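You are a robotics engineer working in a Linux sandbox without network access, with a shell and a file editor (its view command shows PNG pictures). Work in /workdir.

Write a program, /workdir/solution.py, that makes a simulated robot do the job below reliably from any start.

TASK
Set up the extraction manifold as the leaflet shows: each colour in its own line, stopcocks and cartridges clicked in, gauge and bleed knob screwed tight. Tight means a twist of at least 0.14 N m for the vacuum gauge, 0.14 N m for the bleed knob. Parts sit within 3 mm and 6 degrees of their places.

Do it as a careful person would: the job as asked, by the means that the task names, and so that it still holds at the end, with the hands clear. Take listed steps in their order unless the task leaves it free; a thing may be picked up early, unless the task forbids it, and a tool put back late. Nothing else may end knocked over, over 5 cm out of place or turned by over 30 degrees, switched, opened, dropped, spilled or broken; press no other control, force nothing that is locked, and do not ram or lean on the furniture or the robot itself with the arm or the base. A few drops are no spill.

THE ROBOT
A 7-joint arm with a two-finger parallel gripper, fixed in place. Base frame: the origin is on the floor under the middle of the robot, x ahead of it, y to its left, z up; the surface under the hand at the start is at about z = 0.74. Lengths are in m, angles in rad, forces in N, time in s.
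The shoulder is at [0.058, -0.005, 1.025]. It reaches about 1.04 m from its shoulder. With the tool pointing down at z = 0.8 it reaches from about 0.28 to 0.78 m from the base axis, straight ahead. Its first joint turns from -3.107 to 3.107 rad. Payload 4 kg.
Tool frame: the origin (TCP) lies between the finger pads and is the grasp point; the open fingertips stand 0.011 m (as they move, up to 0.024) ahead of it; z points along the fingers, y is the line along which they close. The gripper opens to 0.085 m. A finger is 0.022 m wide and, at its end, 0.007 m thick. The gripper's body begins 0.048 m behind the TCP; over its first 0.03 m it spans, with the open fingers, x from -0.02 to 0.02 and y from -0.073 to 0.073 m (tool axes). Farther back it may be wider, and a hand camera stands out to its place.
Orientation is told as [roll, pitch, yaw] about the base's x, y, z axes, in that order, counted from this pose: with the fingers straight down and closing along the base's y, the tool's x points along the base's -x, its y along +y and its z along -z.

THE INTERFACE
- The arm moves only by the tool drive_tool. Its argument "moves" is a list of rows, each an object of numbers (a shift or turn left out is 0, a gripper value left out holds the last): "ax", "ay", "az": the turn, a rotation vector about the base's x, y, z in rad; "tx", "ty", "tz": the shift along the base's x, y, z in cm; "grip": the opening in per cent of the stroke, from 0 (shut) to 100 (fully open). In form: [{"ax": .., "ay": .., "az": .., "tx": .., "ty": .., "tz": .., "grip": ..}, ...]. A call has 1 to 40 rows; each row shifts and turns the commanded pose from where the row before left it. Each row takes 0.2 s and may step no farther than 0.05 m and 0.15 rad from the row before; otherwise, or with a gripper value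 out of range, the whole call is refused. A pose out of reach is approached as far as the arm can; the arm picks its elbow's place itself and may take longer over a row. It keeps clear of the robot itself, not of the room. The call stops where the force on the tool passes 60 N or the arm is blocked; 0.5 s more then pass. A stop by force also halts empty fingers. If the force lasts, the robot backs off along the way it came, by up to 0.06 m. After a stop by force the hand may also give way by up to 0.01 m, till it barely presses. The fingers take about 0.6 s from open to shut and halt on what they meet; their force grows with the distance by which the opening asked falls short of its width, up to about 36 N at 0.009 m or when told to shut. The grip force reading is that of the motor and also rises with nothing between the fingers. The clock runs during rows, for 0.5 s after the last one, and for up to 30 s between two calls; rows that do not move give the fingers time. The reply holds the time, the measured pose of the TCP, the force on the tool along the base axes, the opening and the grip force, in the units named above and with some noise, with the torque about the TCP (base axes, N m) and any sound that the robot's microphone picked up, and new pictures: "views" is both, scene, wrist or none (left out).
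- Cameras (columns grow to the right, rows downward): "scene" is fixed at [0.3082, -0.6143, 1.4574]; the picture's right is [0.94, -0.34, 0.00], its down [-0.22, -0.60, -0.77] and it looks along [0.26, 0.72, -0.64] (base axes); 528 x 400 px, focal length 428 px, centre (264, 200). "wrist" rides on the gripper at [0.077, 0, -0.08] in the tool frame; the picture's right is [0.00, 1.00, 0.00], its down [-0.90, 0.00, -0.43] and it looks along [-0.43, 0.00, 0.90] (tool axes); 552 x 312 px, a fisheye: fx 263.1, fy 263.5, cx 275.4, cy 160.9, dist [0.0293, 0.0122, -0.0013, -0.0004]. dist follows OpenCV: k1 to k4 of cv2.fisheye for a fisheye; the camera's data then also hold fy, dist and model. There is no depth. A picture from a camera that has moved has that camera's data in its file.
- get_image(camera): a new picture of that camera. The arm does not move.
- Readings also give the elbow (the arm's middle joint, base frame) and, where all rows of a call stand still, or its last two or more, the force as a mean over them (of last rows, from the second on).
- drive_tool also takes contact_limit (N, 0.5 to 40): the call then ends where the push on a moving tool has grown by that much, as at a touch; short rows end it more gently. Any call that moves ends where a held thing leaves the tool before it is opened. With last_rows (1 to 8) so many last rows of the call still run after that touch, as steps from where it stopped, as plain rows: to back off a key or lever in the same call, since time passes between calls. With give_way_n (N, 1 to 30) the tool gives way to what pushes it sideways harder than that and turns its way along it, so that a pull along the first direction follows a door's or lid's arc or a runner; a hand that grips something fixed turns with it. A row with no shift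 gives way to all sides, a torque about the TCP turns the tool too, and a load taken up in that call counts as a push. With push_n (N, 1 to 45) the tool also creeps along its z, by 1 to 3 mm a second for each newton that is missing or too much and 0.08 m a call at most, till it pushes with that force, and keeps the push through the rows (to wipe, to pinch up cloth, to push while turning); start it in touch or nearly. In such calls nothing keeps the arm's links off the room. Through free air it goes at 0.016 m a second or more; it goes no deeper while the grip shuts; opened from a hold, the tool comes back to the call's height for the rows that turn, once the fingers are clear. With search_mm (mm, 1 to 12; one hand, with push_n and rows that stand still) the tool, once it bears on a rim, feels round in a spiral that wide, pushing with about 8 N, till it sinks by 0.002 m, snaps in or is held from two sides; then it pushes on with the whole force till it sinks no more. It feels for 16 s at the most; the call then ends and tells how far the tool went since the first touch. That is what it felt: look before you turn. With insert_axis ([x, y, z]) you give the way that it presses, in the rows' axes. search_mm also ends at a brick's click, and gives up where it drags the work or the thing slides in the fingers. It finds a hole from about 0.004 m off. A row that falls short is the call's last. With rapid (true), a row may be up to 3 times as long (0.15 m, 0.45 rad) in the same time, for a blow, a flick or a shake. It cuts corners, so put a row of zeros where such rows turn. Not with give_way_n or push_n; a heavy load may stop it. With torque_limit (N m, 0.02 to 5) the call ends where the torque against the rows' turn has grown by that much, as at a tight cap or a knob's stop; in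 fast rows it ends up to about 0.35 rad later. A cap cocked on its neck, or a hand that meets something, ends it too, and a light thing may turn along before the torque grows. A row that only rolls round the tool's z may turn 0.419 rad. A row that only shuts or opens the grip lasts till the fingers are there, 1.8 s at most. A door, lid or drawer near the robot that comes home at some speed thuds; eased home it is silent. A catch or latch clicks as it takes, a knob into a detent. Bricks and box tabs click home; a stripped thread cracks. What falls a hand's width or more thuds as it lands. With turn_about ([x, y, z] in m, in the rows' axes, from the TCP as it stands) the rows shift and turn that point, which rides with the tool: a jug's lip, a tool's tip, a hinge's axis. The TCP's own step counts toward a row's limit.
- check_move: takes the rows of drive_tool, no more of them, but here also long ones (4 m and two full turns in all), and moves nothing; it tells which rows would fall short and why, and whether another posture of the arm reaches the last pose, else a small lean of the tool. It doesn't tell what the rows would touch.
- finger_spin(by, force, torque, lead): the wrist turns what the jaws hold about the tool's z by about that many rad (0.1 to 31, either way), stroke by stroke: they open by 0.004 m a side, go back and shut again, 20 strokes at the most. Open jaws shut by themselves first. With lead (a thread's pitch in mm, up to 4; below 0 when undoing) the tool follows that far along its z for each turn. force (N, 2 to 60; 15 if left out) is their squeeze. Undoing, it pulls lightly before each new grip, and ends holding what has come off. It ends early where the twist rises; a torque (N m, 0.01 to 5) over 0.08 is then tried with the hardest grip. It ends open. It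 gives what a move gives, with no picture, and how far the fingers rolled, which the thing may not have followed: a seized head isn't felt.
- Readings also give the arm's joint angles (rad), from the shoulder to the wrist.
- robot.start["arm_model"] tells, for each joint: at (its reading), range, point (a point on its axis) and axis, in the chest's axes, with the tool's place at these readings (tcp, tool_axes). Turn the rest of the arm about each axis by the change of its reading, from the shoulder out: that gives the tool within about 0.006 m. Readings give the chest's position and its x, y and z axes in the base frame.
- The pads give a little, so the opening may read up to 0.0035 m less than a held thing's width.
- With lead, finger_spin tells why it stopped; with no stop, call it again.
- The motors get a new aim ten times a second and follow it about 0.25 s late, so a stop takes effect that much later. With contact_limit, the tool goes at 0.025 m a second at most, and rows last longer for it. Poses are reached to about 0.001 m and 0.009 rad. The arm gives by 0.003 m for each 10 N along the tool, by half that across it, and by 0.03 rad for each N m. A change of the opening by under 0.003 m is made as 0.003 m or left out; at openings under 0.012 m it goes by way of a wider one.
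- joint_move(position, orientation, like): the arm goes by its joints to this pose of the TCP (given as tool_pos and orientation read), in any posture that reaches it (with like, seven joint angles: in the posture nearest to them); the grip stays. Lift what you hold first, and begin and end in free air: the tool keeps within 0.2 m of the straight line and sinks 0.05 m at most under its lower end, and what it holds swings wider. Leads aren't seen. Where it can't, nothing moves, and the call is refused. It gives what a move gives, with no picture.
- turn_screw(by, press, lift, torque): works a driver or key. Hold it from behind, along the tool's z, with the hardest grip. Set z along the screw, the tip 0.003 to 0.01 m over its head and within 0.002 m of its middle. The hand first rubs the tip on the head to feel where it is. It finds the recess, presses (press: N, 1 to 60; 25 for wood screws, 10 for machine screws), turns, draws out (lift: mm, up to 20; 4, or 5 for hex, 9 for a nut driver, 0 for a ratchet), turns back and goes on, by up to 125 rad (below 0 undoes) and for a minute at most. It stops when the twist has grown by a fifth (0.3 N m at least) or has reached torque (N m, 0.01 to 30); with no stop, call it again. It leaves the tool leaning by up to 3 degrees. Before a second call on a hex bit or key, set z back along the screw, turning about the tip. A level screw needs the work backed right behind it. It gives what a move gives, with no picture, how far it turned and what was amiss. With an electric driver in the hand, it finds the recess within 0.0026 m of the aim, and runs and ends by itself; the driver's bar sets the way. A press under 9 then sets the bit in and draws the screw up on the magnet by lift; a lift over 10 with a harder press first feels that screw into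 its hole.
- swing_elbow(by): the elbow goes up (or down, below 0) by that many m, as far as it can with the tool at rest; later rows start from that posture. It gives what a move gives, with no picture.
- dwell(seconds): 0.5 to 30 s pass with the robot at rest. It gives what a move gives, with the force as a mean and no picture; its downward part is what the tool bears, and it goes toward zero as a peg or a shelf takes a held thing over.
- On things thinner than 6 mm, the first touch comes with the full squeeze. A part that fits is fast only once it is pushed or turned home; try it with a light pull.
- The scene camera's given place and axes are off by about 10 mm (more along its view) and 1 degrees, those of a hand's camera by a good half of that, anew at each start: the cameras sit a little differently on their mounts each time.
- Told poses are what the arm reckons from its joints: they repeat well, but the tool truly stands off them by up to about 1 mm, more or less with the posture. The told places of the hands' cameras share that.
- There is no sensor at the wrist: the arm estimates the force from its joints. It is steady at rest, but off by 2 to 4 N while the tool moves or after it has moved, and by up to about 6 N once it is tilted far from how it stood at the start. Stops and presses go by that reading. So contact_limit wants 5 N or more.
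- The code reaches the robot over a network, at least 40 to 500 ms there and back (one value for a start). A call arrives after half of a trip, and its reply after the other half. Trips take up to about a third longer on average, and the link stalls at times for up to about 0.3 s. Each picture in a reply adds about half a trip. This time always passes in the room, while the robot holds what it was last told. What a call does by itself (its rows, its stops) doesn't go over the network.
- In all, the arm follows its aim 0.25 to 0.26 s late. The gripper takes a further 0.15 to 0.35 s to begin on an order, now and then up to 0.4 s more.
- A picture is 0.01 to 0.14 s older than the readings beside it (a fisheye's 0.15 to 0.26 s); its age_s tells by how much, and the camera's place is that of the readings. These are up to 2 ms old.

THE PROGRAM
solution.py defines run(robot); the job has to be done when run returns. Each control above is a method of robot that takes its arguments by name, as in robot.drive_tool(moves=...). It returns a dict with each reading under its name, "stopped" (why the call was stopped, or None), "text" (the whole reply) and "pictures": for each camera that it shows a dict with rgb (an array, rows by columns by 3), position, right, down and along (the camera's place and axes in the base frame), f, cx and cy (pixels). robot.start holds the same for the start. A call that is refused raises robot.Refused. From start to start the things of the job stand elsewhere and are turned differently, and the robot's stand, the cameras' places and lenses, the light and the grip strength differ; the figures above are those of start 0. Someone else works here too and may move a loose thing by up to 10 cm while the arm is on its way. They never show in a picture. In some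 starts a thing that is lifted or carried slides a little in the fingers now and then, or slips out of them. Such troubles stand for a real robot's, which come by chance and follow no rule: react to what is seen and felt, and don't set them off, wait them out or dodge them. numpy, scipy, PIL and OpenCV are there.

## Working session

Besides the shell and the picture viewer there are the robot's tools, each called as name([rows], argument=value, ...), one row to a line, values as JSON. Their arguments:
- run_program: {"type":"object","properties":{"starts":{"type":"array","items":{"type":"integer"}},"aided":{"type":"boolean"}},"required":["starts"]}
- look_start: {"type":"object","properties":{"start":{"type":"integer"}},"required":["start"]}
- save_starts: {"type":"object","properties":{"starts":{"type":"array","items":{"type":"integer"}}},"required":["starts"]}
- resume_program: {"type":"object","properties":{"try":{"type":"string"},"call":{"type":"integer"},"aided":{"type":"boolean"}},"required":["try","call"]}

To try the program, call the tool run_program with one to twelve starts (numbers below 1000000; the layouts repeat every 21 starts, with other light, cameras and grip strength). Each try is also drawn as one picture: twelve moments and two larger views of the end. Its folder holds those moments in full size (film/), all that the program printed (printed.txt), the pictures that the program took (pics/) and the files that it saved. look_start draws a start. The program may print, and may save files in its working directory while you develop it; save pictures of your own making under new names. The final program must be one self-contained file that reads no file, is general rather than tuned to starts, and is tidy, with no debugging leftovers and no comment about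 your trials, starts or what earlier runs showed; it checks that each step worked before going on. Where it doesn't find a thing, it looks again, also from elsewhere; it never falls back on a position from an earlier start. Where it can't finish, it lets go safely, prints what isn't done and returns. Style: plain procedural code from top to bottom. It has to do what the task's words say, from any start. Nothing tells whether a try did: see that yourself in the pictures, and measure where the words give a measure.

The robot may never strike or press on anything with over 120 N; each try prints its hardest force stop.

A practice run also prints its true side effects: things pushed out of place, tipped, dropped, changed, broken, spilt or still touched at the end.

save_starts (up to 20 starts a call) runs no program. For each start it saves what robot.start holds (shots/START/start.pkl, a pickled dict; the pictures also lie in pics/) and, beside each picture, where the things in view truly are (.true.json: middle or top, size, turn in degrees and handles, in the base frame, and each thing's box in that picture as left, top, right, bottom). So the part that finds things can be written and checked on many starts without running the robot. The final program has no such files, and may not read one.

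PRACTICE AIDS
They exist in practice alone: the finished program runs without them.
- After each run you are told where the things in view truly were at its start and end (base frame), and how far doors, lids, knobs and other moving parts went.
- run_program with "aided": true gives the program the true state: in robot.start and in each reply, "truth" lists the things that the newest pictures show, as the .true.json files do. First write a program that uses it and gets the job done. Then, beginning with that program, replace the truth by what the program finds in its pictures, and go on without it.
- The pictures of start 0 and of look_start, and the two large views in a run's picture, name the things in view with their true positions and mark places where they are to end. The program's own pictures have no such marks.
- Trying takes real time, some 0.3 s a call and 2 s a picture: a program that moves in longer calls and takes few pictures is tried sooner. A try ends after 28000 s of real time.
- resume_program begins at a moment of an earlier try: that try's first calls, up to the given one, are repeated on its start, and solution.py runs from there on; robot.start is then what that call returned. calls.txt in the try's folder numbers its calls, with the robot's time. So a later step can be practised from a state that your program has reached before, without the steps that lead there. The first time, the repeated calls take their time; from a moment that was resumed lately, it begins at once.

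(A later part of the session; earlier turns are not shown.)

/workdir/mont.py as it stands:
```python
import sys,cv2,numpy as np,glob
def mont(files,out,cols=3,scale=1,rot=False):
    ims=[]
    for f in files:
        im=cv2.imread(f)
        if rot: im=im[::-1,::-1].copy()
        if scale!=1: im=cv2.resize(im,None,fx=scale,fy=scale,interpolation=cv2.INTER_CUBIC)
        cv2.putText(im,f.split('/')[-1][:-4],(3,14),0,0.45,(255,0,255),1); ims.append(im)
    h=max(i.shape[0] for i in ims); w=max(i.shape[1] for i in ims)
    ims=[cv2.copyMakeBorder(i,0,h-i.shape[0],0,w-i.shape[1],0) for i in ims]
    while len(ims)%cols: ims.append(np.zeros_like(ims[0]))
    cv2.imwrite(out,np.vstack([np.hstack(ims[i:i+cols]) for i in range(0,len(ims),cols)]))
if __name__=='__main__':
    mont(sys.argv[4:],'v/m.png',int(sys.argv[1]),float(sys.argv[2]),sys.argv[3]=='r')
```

View /workdir/v/c6013.png

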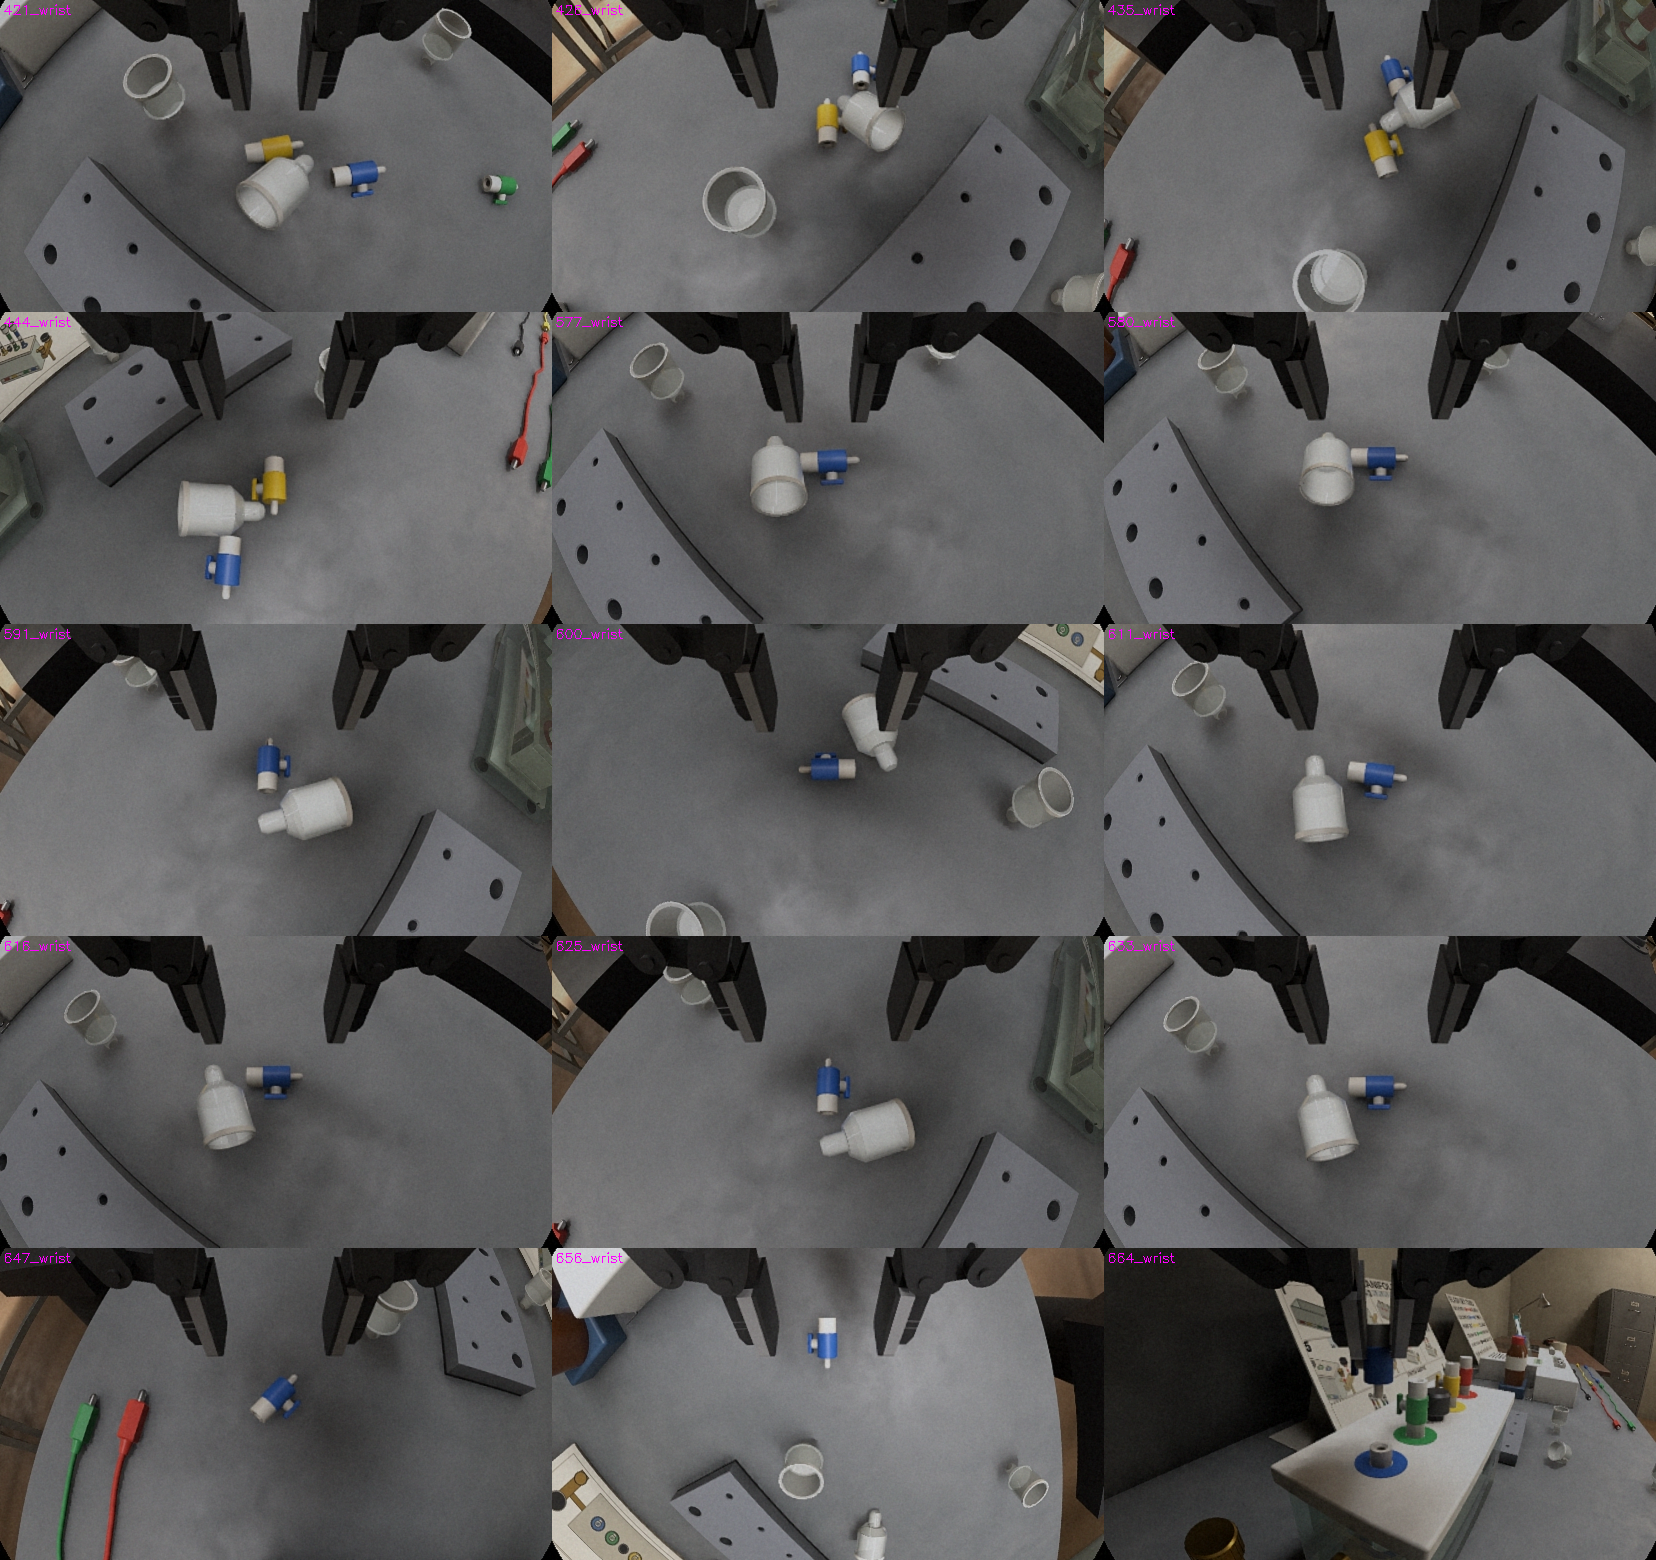

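View /workdir/v/c6016.png

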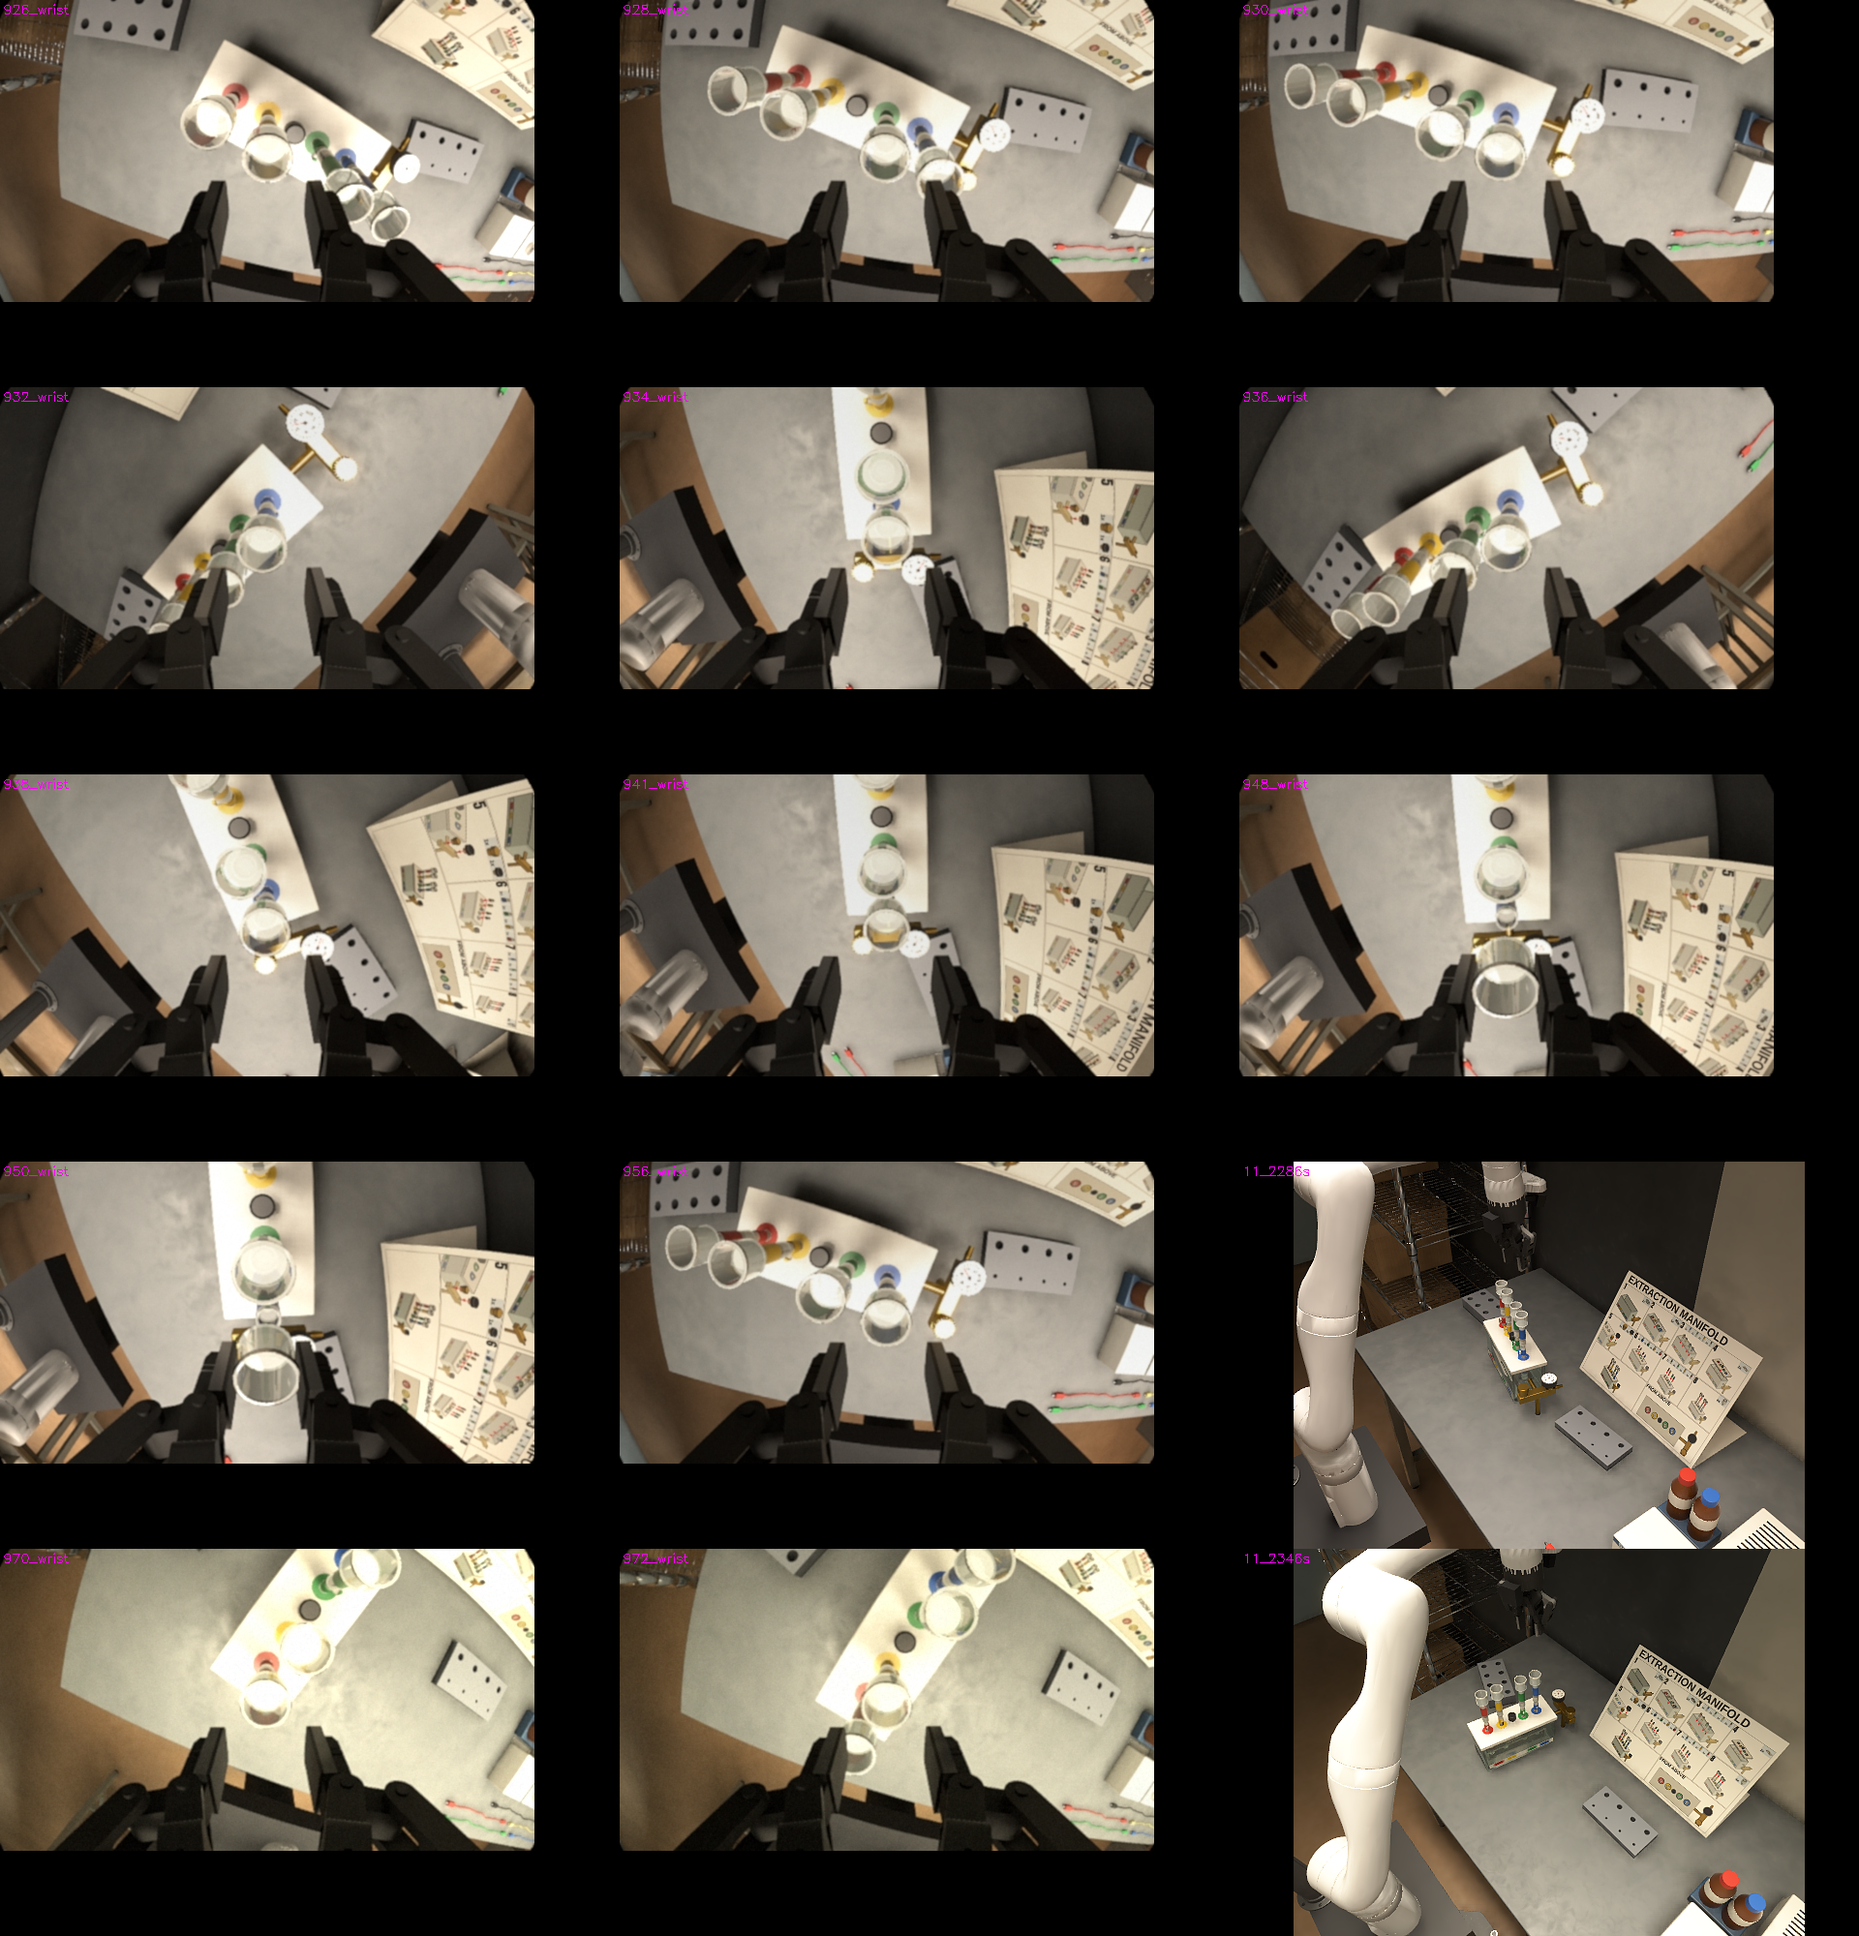

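```bash
cd /workdir && P=runs/071_start6013/pics && python3 mont.py 3 1 r $P/286_wrist.png $P/289_wrist.png $P/294_wrist.png $P/297_wrist.png $P/324_wrist.png $P/328_wrist.png $P/336_wrist.png $P/348_wrist.png $P/352_wrist.png $P/357_wrist.png $P/365_wrist.png $P/416_wrist.png && cp v/m.png v/c6013.png
```

```text
(no output)
```

View /workdir/v/c6013.png

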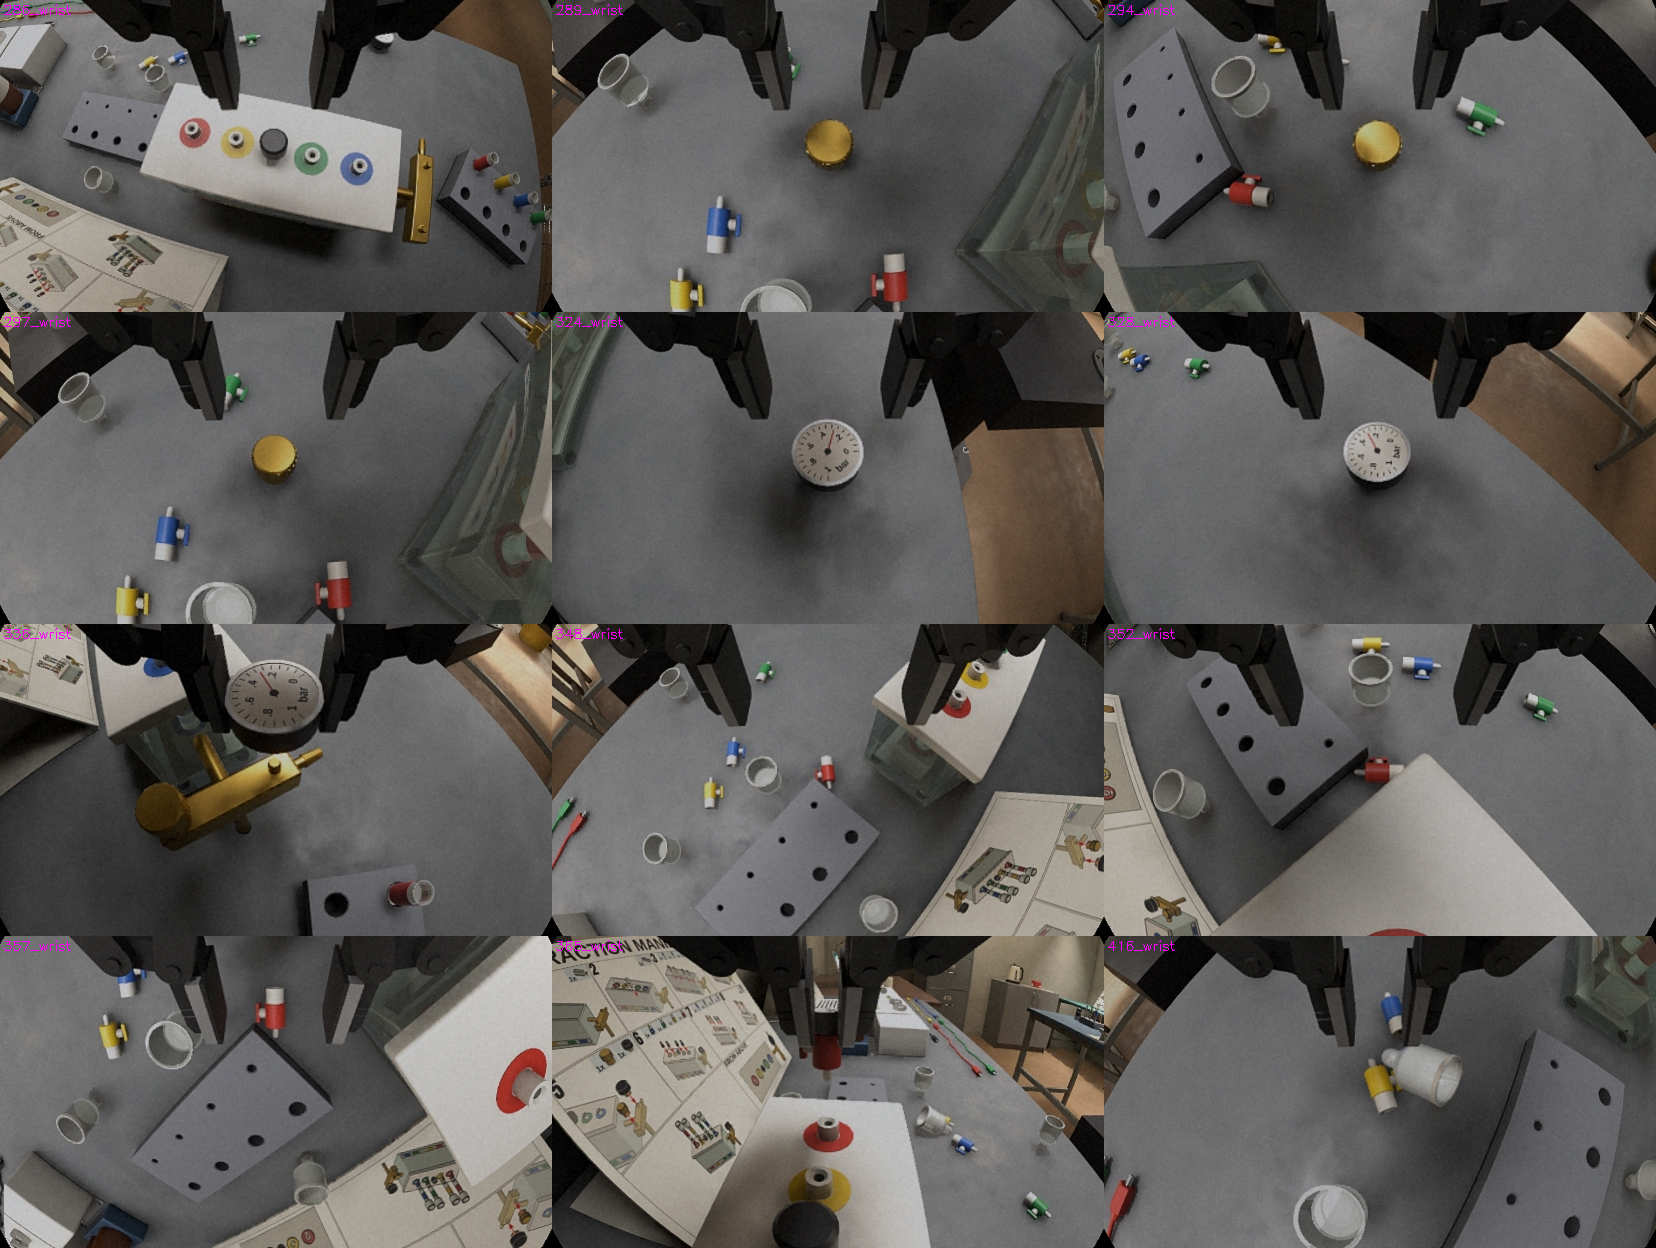

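```bash
cd /workdir && cat src/d_motion.py
```

```text
# ---------------------------------------------------------------- the arm

DOWN = np.diag([-1.0, 1, -1, 1])
SHOULDER = np.array([0.06, 0, 1.0248])
UPPER_ARM, FOREARM, WRIST_TO_TCP = 0.4207, 0.3144, 0.3095
LIMITS = np.array([3.05, 2.2, 3.05, 2.53, 3.05, 2.04, 3.05])

# What the program knows; filled by run().
#   robot, tool, gap, joints    the robot and its last readings
#   mount, gain                 the hand camera's error on its mount, and the gains that undo its colour cast
#   room, end, area, litter     the furniture, the table's left end, its usable part, and spots of other things on it
#   things, on                  each thing's pose by its name, and what it stands in or on
#   fallen, missed              the parts that may rest in any way, and the grips that were tried in vain
#   held, hold, grasped         the part in the hand, and its pose in the tool's frame, now and when it was taken
#   origin, rest                where that part was taken from, and how it is to be put aside
state = {}


def posture(T):
    """Joint angles that put the tool at T with the elbow up, and with the wrist bent down if that suits."""
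    wrist = T[:3, 3] - WRIST_TO_TCP * T[:3, 2] - SHOULDER
    bend = np.arccos(np.clip((wrist @ wrist - UPPER_ARM ** 2 - FOREARM ** 2) / (2 * UPPER_ARM * FOREARM), -1, 1))
    turn = np.arctan2(wrist[1], wrist[0])
    lean = (np.arctan2(np.hypot(*wrist[:2]), wrist[2])
            - np.arctan2(FOREARM * np.sin(bend), UPPER_ARM + FOREARM * np.cos(bend)))
    M = inverse(pose(yaw=turn, pitch=lean + bend)) @ T @ pose(yaw=np.pi)
    twist, nod, roll = -np.arctan2(M[1, 2], M[0, 2]), np.arccos(np.clip(M[2, 2], -1, 1)), -np.arctan2(M[2, 1], -M[2, 0])
    both = (np.array([turn, lean, 0, bend, twist, nod, roll]),
            np.array([turn, lean, 0, bend, wrap(twist + np.pi), -nod, wrap(roll + np.pi)]))
    return max(both, key=lambda joints: min(leeway(joints), 0.15) - 0.01 * (abs(joints[4]) + (joints[5] < 0)))


def leeway(joints):
    """How far the joints are from their limits and the elbow from straight."""
    return min((LIMITS - abs(joints)).min(), joints[3] - 0.2)


def tool_at(joints):
    """The tool's pose at these joint angles."""
    elbow = pose(*SHOULDER, *joints[:2]) @ pose(z=UPPER_ARM, yaw=-joints[2], pitch=joints[3])
    wrist = elbow @ pose(z=FOREARM, yaw=-joints[4], pitch=joints[5])
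    return wrist @ pose(z=WRIST_TO_TCP, yaw=np.pi - joints[6])


def within_reach(T):
    """T, drawn in toward the robot as far as the arm's length and the wrist's bend need."""
    wrist = T[:3, 3] - WRIST_TO_TCP * T[:3, 2] - SHOULDER
    out = np.hypot(*wrist[:2])
    most = min(np.sqrt(max(0.729 ** 2 - wrist[2] ** 2, 0)), out)
    for allowed in most - np.arange(0, 0.2, 0.01):
        drawn = pose(*wrist[:2] * (allowed / out - 1)) @ T
        if abs(posture(drawn)[5]) < LIMITS[5] - 0.04:
            break
    return drawn


def note(reply):
    """Takes over a reply's readings. A part that has slipped out is first sought at the nearer end of its way."""
    tool = pose(*reply["tool_pos"])
    tool[:3, :3] = Rotation.from_euler("xyz", reply["orientation"]).as_matrix()
    state.update(tool=tool @ DOWN, gap=reply["finger_gap"], joints=np.array(reply["joint angles"]))
    name, things = state["held"], state["things"]
    if name and ("left the tool" in (reply["stopped"] or "") or state["gap"] < PARTS[name[0]].width - 0.003):
        things[name] = min(state["origin"], seat_of(name), key=lambda T: apart(T, things[name]))
        state["fallen"].add(name)
        state["missed"].clear()
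        state["held"] = None
        raise Stuck("it slipped out of the fingers")
    if name:
        things[name] = state["tool"] @ state["hold"]
    return reply


def call(control, **arguments):
    return note(getattr(state["robot"], control)(**arguments))


def move(*goals, step=0.04, gap=None, **options):
    """Drives the tool in straight lines through the goals."""
    rows, here = [], state["tool"]
    for goal in goals:
        change = np.r_[goal[:3, 3] - here[:3, 3], unscrew(goal @ inverse(here))[3:]]
        count = int(max(1, np.ceil(np.linalg.norm(change[:3]) / step), np.ceil(np.linalg.norm(change[3:]) / 0.14)))
        change = change * [100, 100, 100, 1, 1, 1] / count
        rows += [dict(zip(("tx", "ty", "tz", "ax", "ay", "az"), change.tolist())) for _ in range(count)]
        here = goal
    if gap is not None:
        rows[0]["grip"] = min(100 * gap / OPEN, 100)
    for first in range(0, len(rows), 40):
        reply = call("drive_tool", moves=rows[first:first + 40], **options)
        if reply["stopped"]:
            break
    return reply


def jaws(gap):
    """Drives the fingers to this opening. A part that rolls between them ends the call before they are there."""
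    for _ in range(3):
        reply = call("drive_tool", moves=[{"grip": float(np.clip(100 * gap / OPEN, 0, 100))}])
        if "left the tool" not in (reply["stopped"] or ""):
            break


def photograph():
    """A picture from the hand camera, with the arm at rest."""
    raw = call("drive_tool", moves=[{}], views="wrist")["pictures"]["wrist"]
    picture = develop(raw, state["tool"], state["gap"], state["gain"])
    if state["gain"] is None:
        state["gain"] = picture["gain"]
    picture["pose"] = picture["told"] @ state["mount"]
    trace_picture(picture)  #DBG
    return picture


# ---------------------------------------------------------------- keeping clear

def called(name):
    return name[0] if len(name) == 1 else f"{name[0]} of the {COLOURS[name[1]]} line"


def others(*names):
    """The shapes of all known things but these, where they are."""
    return [placed(shape_of(*name), T) for name, T in state["things"].items() if name not in names]


def obstacles(*names):
    """One shape of the room and all things but these, without what is only printed on them."""
    shape = joined(others(*names) + [solids(state["room"])])
    return picked(shape, shape[1].min(1) > 0.0003)


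@functools.lru_cache(None)
def outside_of(name, spacing=0.012):
    """Points all over a thing, in its own frame, without margins."""
    return np.insert(np.concatenate([surface(*piece[:3], spacing) for piece in zip(*shape_of(*name))]), 3, 0, axis=1)


def laden_hand():
    """The hand as it is, with what it holds."""
    body = hand(round(state["gap"], 3))
    if state["held"]:
        body = np.r_[body, np.insert(apply(state["hold"], outside_of(state["held"])[:, :3]), 3, 0, axis=1)]
    return body


def clearance(body, T, shape):
    """The least distance between the shape and the body's points, if the body is at T."""
    return (distances(shape, apply(T, body[:, :3])) - body[:, 3]).min()


def ease(T, rise=0.03):
    """How well the arm can work at T and a little above: about 0.5 at best, minus infinity if not at all.

    A wrist that is bent up can only be brought round by a wide swing.
    """
    joints, above = posture(T), posture(raised(T, rise))
    room, bent_up = min(leeway(joints), leeway(above)), min(joints[5], above[5]) < 0
    if room < 0.05 or T[2, 2] > -0.55:
        return -np.inf
    lean, stiff_wrist = np.arccos(min(-T[2, 2], 1)), max(0.3 - abs(joints[5]), 0)
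    return 0.5 * min(room / 0.45, 1) - 0.6 * lean - 0.02 * abs(joints[6]) - stiff_wrist - 3.5 * bent_up


def crowding(T, gap, shape, back=UP):
    """How tight it is for the hand to come to T, at last from this direction: 0 to 1, infinity if it would touch."""
    least = 0.015
    for offset in (0 * back, 0.012 * back, 0.03 * back, 0.06 * back, 0.06 * back + 0.04 * UP):
        least = min(least, clearance(hand(round(gap, 3)), pose(*offset) @ T, shape))
        if least < 0.001:
            return np.inf
    return 1 - np.sqrt(least / 0.015)


def best_of(options, loss):
    """Of the options (merit, item), the one whose merit is highest after its item's loss."""
    best = (-np.inf, None)
    for merit, item in sorted(options, key=lambda option: -option[0]):
        if merit > best[0]:
            best = max(best, (merit - loss(item), item), key=lambda option: option[0])
    return best


def ascent(T, level):
    """Poses from T up to a level, drawing in where the arm can't reach."""
    rise = level - T[2, 3]
    return [within_reach(raised(T, height)) for height in np.linspace(0, rise, int(np.ceil(rise / 0.035)) + 1)[1:]] \
        if rise > 0.002 else []


def cluttered(shape, height):
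    """The shape, and whatever thing of this height may have been put on the table unseen."""
    return joined([shape, solids([box(0.2, 1.2, -1, 1, 0.6, TABLE + height, PLAIN)])])


def travel(goal):
    """Takes the hand, with what it holds, up, across and down to the goal."""
    body, shape, start = laden_hand(), obstacles(state["held"]), state["tool"]
    wanted = min(clearance(body, start, shape), clearance(body, goal, shape), 0.02) - 0.002
    if abs(posture(goal) - posture(start)).max() < 0.35 and abs(posture(goal) - state["joints"]).max() < 0.7 and all(
            clearance(body, start @ screw(share * unscrew(inverse(start) @ goal)), shape) > wanted
            for share in np.linspace(0, 1, 8)):
        return follow([goal])
    routes, avoided = [], cluttered(shape, min(0.03 + apart(start, goal) / 2, 0.1))
    for level in np.arange(min(start[2, 3], goal[2, 3]), 1.2, 0.025):
        up, down = ascent(start, level), ascent(goal, level)
        first, last = ([start] + up)[-1], ([goal] + down)[-1]
        begin = state["joints"] + (posture(first) - posture(start)) * [1, 1, 0, 1, 0, 0, 0]
        begin[5] -= np.cos(begin[4]) * (begin - state["joints"])[[1, 3]].sum()
        error = first[:3, 3] - tool_at(begin)[:3, 3]
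        across = [(pose(*(1 - share) * error) @ tool_at(joints), joints)
                  for share, joints in zip(np.linspace(0, 1, 21), np.linspace(begin, posture(last), 21))]
        margin = min([clearance(body, T, avoided) - 0.022 for T, _ in across]
                     + [clearance(body, T, shape) - min(wanted, 0.002) for T in up + down])
        routes.append((min(margin, 0), -level, up, across, down))
        if margin >= 0:
            break
    _, _, up, across, down = max(routes, key=lambda route: route[:2])
    trace_route(routes)  #DBG
    if up:
        follow(up)
        if abs(state["joints"] - across[0][1]).max() > 0.3:
            trace("   REPLAN", state["joints"], across[0][1])  #DBG
            return travel(goal)
    swing(across)
    if down:
        follow(down[-2::-1] + [goal])


def low_way(goal):
    """Poses straight toward the goal, no higher than they need be, for as long as the arm keeps its posture."""
    body, shape, start = laden_hand(), cluttered(obstacles(state["held"]), 0.07), state["tool"]
    way, before = [start], state["joints"]
    for share, joints in zip(np.linspace(0, 1, 21), np.linspace(before, posture(goal), 21)):
        T = tool_at(joints)
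        T[:3, 3] = *start[:2, 3] + share * (goal - start)[:2, 3], way[-1][2, 3]
        while T[2, 3] < 1.15 and clearance(body, T, shape) < 0.022:
            T = raised(T, 0.01)
        steps = ascent(way[-1], T[2, 3]) + [T]
        postures = np.array([before] + [posture(step) for step in steps])
        if T[2, 3] >= 1.15 or min(map(leeway, postures[1:])) < 0.03 or abs(np.diff(postures, axis=0)).max() > 0.5:
            break
        way, before = way + steps, postures[-1]
    return way[1:]


def carry(goal):
    """Takes the held part to the goal, low for most of the way, so that it can't fall far."""
    way = low_way(goal) if apart(state["tool"], goal) > 0.1 else []
    trace("   LOW", len(way), way[-1][:3, 3] - goal[:3, 3] if way else "")  #DBG
    if way:
        move(*way)
    travel(goal)


def swing(way):
    """Goes by the joints along a way of poses with their joint angles; in halves where that is refused."""
    reply, half = by_joints(*way[-1]), len(way) // 2
    if reply or len(way) == 2:
        return arrived(reply or move(way[-1][0]), way[-1][0])
    swing(way[:half + 1])
    swing(way[half:])


def by_joints(goal, joints):
    """The reply to a move by the joints; None if it is refused."""
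    orientation = Rotation.from_matrix((goal @ DOWN)[:3, :3]).as_euler("xyz")
    try:
        return call("joint_move", position=goal[:3, 3].tolist(), orientation=orientation.tolist(), like=joints.tolist())
    except state["robot"].Refused:
        trace("   REFUSED", state["tool"][:3, 3], state["joints"], goal[:3, 3], joints, repr(str(sys.exc_info()[1])[:400]))  #DBG
        return None


def follow(path):
    """Drives along a free path. Where the arm falls short, it tries short steps, and then its joints."""
    goal, reply = path[-1], move(*path)
    if apart(state["tool"], goal) > 0.01 and not reply["stopped"]:
        trace("   SHORT1", state["tool"][:3, 3] * 100, goal[:3, 3] * 100, goal[:3, 2], state["joints"], posture(goal), repr(reply["text"][250:400]))  #DBG
        reply = move(goal, step=0.01)
    if apart(state["tool"], goal) > 0.01 and not reply["stopped"]:
        trace("   SHORT2", state["tool"][:3, 3] * 100, state["joints"], repr(reply["text"][250:400]))  #DBG
        reply = by_joints(goal, posture(goal)) or reply
    arrived(reply, goal)


def arrived(reply, goal, within=0.01):
    if apart(state["tool"], goal) > within:
        trace("   SHORT", state["tool"][:3, 3] * 100, goal[:3, 3] * 100, goal[:3, 2], state["joints"], posture(goal), repr(reply["text"][250:400]))  #DBG
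        raise Stuck(f"the arm stopped short ({reply['stopped'] or 'out of reach'})")


def view_pose(point, distance, yaw, lean):
    """The tool's pose from which the camera looks at the point."""
    return pose(*point, yaw, lean) @ DOWN @ pose(*-(CAMERA + distance * SIGHT))


def overhead(x, y):
    """A picture straight down from high over the table."""
    travel(within_reach(view_pose((x, y, TABLE), 0.4, np.pi, 0.447)))
    return photograph()


def look_at(point, distance, yaw=np.pi, lean=0.0):
    """A picture of the point from about that distance and lean, the yaw counted from the point's bearing."""
    body, shape, options = laden_hand(), obstacles(state["held"]), []
    for more, turn, tip in itertools.product((0, 0.03, 0.07, 0.12), (0, -0.3, 0.3, -0.8, 0.8), (0, 0.3, 0.6)):
        T = within_reach(view_pose(point, distance + more, np.arctan2(point[1], point[0]) + yaw + turn, lean + tip))
        off = np.linalg.norm(np.cross(point - apply(T, CAMERA), T[:3, :3] @ SIGHT))
        folded = max(posture(T)[3] - 2.25, 0)
        options.append((min(ease(T, 0), -1) - 10 * (more + off) - abs(turn) - tip - 5 * folded, T))
    _, T = best_of(options, lambda T: 0 if clearance(body, T, shape) > 0.025 else np.inf)
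    if T is None:
        return overhead(*point[:2])
    travel(T)
    return photograph()
```

```bash
cd /workdir && cat src/e_*.py; ls src; cat tr.sh
```

```text
# ---------------------------------------------------------------- knowing where things are

SEEN = 0.26     # the share of its edges that a thing shows at least

# The flat tops on which a small part may rest: half length, half width and height.
TOPS = {("holder",): (0.089, 0.044, 0.018), ("rack",): (0.089, 0.044, 0.034), ("lid",): (0.112, 0.048, 0.0184)}


def family(name):
    """A thing and all that stands in or on it."""
    return [name] + [kin for part, host in state["on"].items() if host == name for kin in family(part)]


def figure(name):
    """The shape of a thing's family, in the thing's own frame."""
    back = inverse(state["things"][name])
    return joined([placed(shape_of(*kin), back @ state["things"][kin]) for kin in family(name)])


def shift(name, T):
    """Notes a thing's new pose. Its family goes along."""
    change = T @ inverse(state["things"][name])
    for kin in family(name):
        state["things"][kin] = change @ state["things"][kin]


def floor_under(kind, T):
    """The height of the table, or of the flat top that bears a small part at T."""
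    for top in TOPS.keys() & state["things"].keys() if kind in HEIGHT else ():
        x, y, z = apply(inverse(state["things"][top]), middle_of(kind, T))
        if abs(x) < TOPS[top][0] and abs(y) < TOPS[top][1] and z > TOPS[top][2]:
            return state["things"][top][2, 3] + TOPS[top][2]
    return TABLE


def confirmed(name, pictures, least=SEEN):
    """Whether the pictures show the thing near its known pose, which is then corrected."""
    kind, T = name[0], state["things"][name]
    fallen, floor = name in state["fallen"], floor_under(kind, T)
    T, share = recognise(kind, shape_of(*name), T, pictures, others(name), fallen, floor)
    trace_fit("confirm", name, T, share, pictures)  #DBG
    if share > least:
        shift(name, T)
    return share > least


def overview(between=False):
    """Pictures of all the table, from a grid of places over it or from between these."""
    rows, columns = (np.arange(between / 2, count + 0.1) for count in (2, 3))
    return [overhead(0.40 + 0.17 * row, state["end"] - 0.17 - 0.23 * column)
            for column in columns for row in rows[::(-1) ** int(column)]]


def seek(name, pictures, low, high, rejected=()):
    """Takes the likeliest place in an area for the thing's, and gives the share of its edges that show there.

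    A small part is also sought on the holder and, if it has fallen, on the other flat tops.
    """
    kind, things, fallen = name[0], state["things"], name in state["fallen"]
    shape, blockers = figure(name) if name in things else shape_of(*name), others(*family(name)) + list(rejected)
    plan = plan_of(pictures, np.maximum(low, state["area"][0]), np.minimum(high, state["area"][1]), blockers)
    tried = guesses(plan, shape, rests_of(kind, fallen, TABLE))
    for top in [top for top in list(TOPS)[:3 if fallen else 1] if top in things and kind in HEIGHT]:
        middle, floor = things[top][:2, 3], things[top][2, 3] + TOPS[top][2]
        plan = plan_of(pictures, middle - 0.12, middle + 0.12, others(name, top) + list(rejected))
        tried += [(score, T) for score, T in guesses(plan, shape, rests_of(kind, fallen, floor))
                  if floor_under(kind, T) == floor]
    if name in things and not (rejected and kind in HEIGHT):
        tried.append((tried[0][0], things[name]))
    T, _ = likeliest(kind, shape, tried, pictures, blockers)
    if T is None:
        raise Stuck(f"the {called(name)} can't be seen")
    T, share = recognise(kind, shape, T, pictures, blockers, fallen, floor_under(kind, T))
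    trace_fit("seek", name, T, share, pictures)  #DBG
    if name in things:
        shift(name, T)
    things[name] = T
    return share


def as_shown(name, picture, point):
    """A thing's pose, corrected a little about a point by one picture, and which of its edge points were met."""
    spreads = (0.0005, 0.0005, 0.0004, 0, 0, 0.002)
    return fit(shape_of(*name), state["things"][name], [picture], spreads, pose(*point), others(name))


def recheck(name, picture, point):
    """Takes over where a picture shows a thing, if it does so clearly. Gives which edge points were met."""
    T, met = as_shown(name, picture, point)
    if len(met) > 50: trace_fit("recheck", name, T, share_of(met), [picture])  #DBG
    if len(met) > 50 and share_of(met) > 0.38:
        shift(name, raised(T, state["things"][name][2, 3] - T[2, 3]))
    return met


def close_looks(name):
    """Two pictures of a thing's known place, from different sides."""
    point = middle_of(name[0], state["things"][name])
    if name[0] in HEIGHT:
        return [look_at(point, 0.17, yaw, 0.1) for yaw in (2.3, -2.3)]
    across = yaw_of(state["things"][name]) - np.arctan2(point[1], point[0])
    return [look_at(point, 0.23, across + side, 0) for side in (np.pi / 2, -np.pi / 2)]


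def in_sight(name, least=SEEN):
    """Whether close looks show a thing near its known pose, which is then corrected."""
    pictures = close_looks(name)
    return confirmed(name, pictures[1:], least) and confirmed(name, pictures, least)


def locate(name):
    """Makes sure of a thing's pose.

    If it is gone, it is sought (with what it stands in) nearby and then all over the table,
    leaving out what was mistaken for it.
    """
    if in_sight(name, 0.55 if name in state["fallen"] else SEEN):
        return
    base = name
    while base in state["on"]:
        base = state["on"][base]
    known = state["things"][base]
    x, y, _ = middle_of(base[0], known)
    pictures = [look_at(np.array([x, y, TABLE]), 0.36, yaw, 0.3) for yaw in (-1.9, np.pi, 1.9)]
    seek(base, pictures, (x - 0.2, y - 0.2), (x + 0.2, y + 0.2))
    if in_sight(name):
        return
    for between, tries in ((False, 2), (True, 4), (False, 8)):
        shift(base, known)
        pictures, rejected = overview(between), []
        for _ in range(tries):
            seek(base, pictures, *state["area"], rejected)
            if in_sight(name):
                return
            x, y, z = middle_of(base[0], state["things"][base])
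            rejected.append(solids([cylinder(0.02, z - 0.02, z + 0.02, PLAIN, x, y)]))
        state["fallen"].add(base)
    shift(base, known)
    raise Lost(f"the {called(name)} can't be found")


def explore():
    """Finds the table's ends and gives pictures of all of it. A shelf stands beyond its left end."""
    pictures = []
    for y in (-0.1, 0.1, 0.3, 0.5):
        pictures.append(overhead(0.45, y))
        end = state["end"] = table_edge(pictures, (0.36, -0.3), (0.6, 0.8), 1, 1)
        if end is not None:
            break
    else:
        raise Stuck("the table's end can't be seen")
    state["room"].append(box(0, 1.2, end + 0.02, end + 0.5, 0, 2, PLAIN))
    pictures = overview()
    front = table_edge(pictures, (0.1, -0.3), (0.5, 0.2), 0, -1)
    if front is None:
        raise Stuck("the table's front can't be seen")
    state["room"].append(box(front + 0.68, front + 1, -1, 1, 0, 2, PLAIN))
    state["area"] = np.array([[front + 0.025, end - 1.1], [front + 0.66, end - 0.02]])
    trace("table", front, end)  #DBG
    return pictures


def calibrate(pictures, close):
    """Learns from pictures of the lid how the camera sits on its mount. Gives the share of its edges that were met."""
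    lid = state["things"]["lid",]
    views = close + best_views(pictures, lid[:3, 3], max(7 - len(close), 4))
    state["mount"], share = calibrated(views, shape_of("lid"), lid, state["mount"])
    for picture in pictures + close:
        picture["pose"] = picture["told"] @ state["mount"]
    trace("mount", unscrew(state["mount"]) * 1000, share)  #DBG
    return share


def sort_rack():
    """Tells which colour stands in which place of the rack."""
    name, things = ("full rack",), state["things"]
    locate(name)
    pictures = close_looks(name)
    confirmed(name, pictures)
    rack = things["rack",] = things.pop(name)
    for kind, row in ROWS.items():
        places = [rack @ pose(x, row, 0.004) for x in SLOTS]
        shares = np.array([[share_of(settle(kind, shape_of(kind, line), T, pictures, [])[1]) for T in places]
                           for line in range(4)])
        order = max(itertools.permutations(range(4)), key=lambda order: shares[range(4), order].sum())
        trace(kind, order, np.round(shares, 2).tolist())  #DBG
        for line, slot in enumerate(order):
            things[kind, line], state["on"][kind, line] = places[slot], ("rack",)


def survey():
    """Calibrates the camera and finds all things."""
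    large = [("lid",), ("carrier",), ("chamber",), ("leaflet",), ("apparatus",), ("full rack",), ("holder",)]
    far = [(0.33, 1.7, 0.2), (0.33, -1.7, 0.2)]
    near = [(0.18, yaw, 0) for yaw in (-0.55, -2.3)] + [(0.18, np.pi, 0.6)] + [(0.18, yaw, 0) for yaw in (2.3, 0.55)]
    pictures = explore()
    for _ in range(3):
        state["things"], close = {}, []
        seek(("lid",), pictures, *state["area"])
        for looks in (far, near):
            calibrate(pictures, close)
            for name in large:
                seek(name, pictures, *state["area"])
            close += [look_at(middle_of("lid", state["things"]["lid",]), *look) for look in looks]
        if calibrate(pictures, close) > 0.5:
            break
        state["mount"] = np.eye(4)
        pictures = overview()
    else:
        raise Stuck("the camera can't be calibrated")
    for name in large:
        confirmed(name, pictures)
    small = [name for kind in ("stopcock", "gauge", "bleed knob", "cup") for name in STEPS if name[0] == kind]
    for name in [name for name in small if seek(name, pictures, *state["area"]) < 0.4]:
        locate(name)
    sort_rack()
    plan = plan_of(pictures, *state["area"], others())
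    marks = np.maximum(evidence(plan, TABLE, TINTED, 0.003), evidence(plan, TABLE, DARK, 0.003))
    state["litter"] = plan["grid"][marks > 0.75]
a_shapes.py
b_vision.py
c_search.py
d_motion.py
e_things.py
f_job.py
z_debug.py
grep -E "TROUBLE|SHORT|thud|make room|CRASH|ROUTE|\] slide|make way|SIDEWAYS|WAY OUT|undo" runs/$1_*/log.txt | sed -E 's/runs.0.._start//; s/.log.txt:\[([0-9]+) [0-9]+s cpu[0-9]+\] +/ \1 /' | cut -c1-${2:-100}
```

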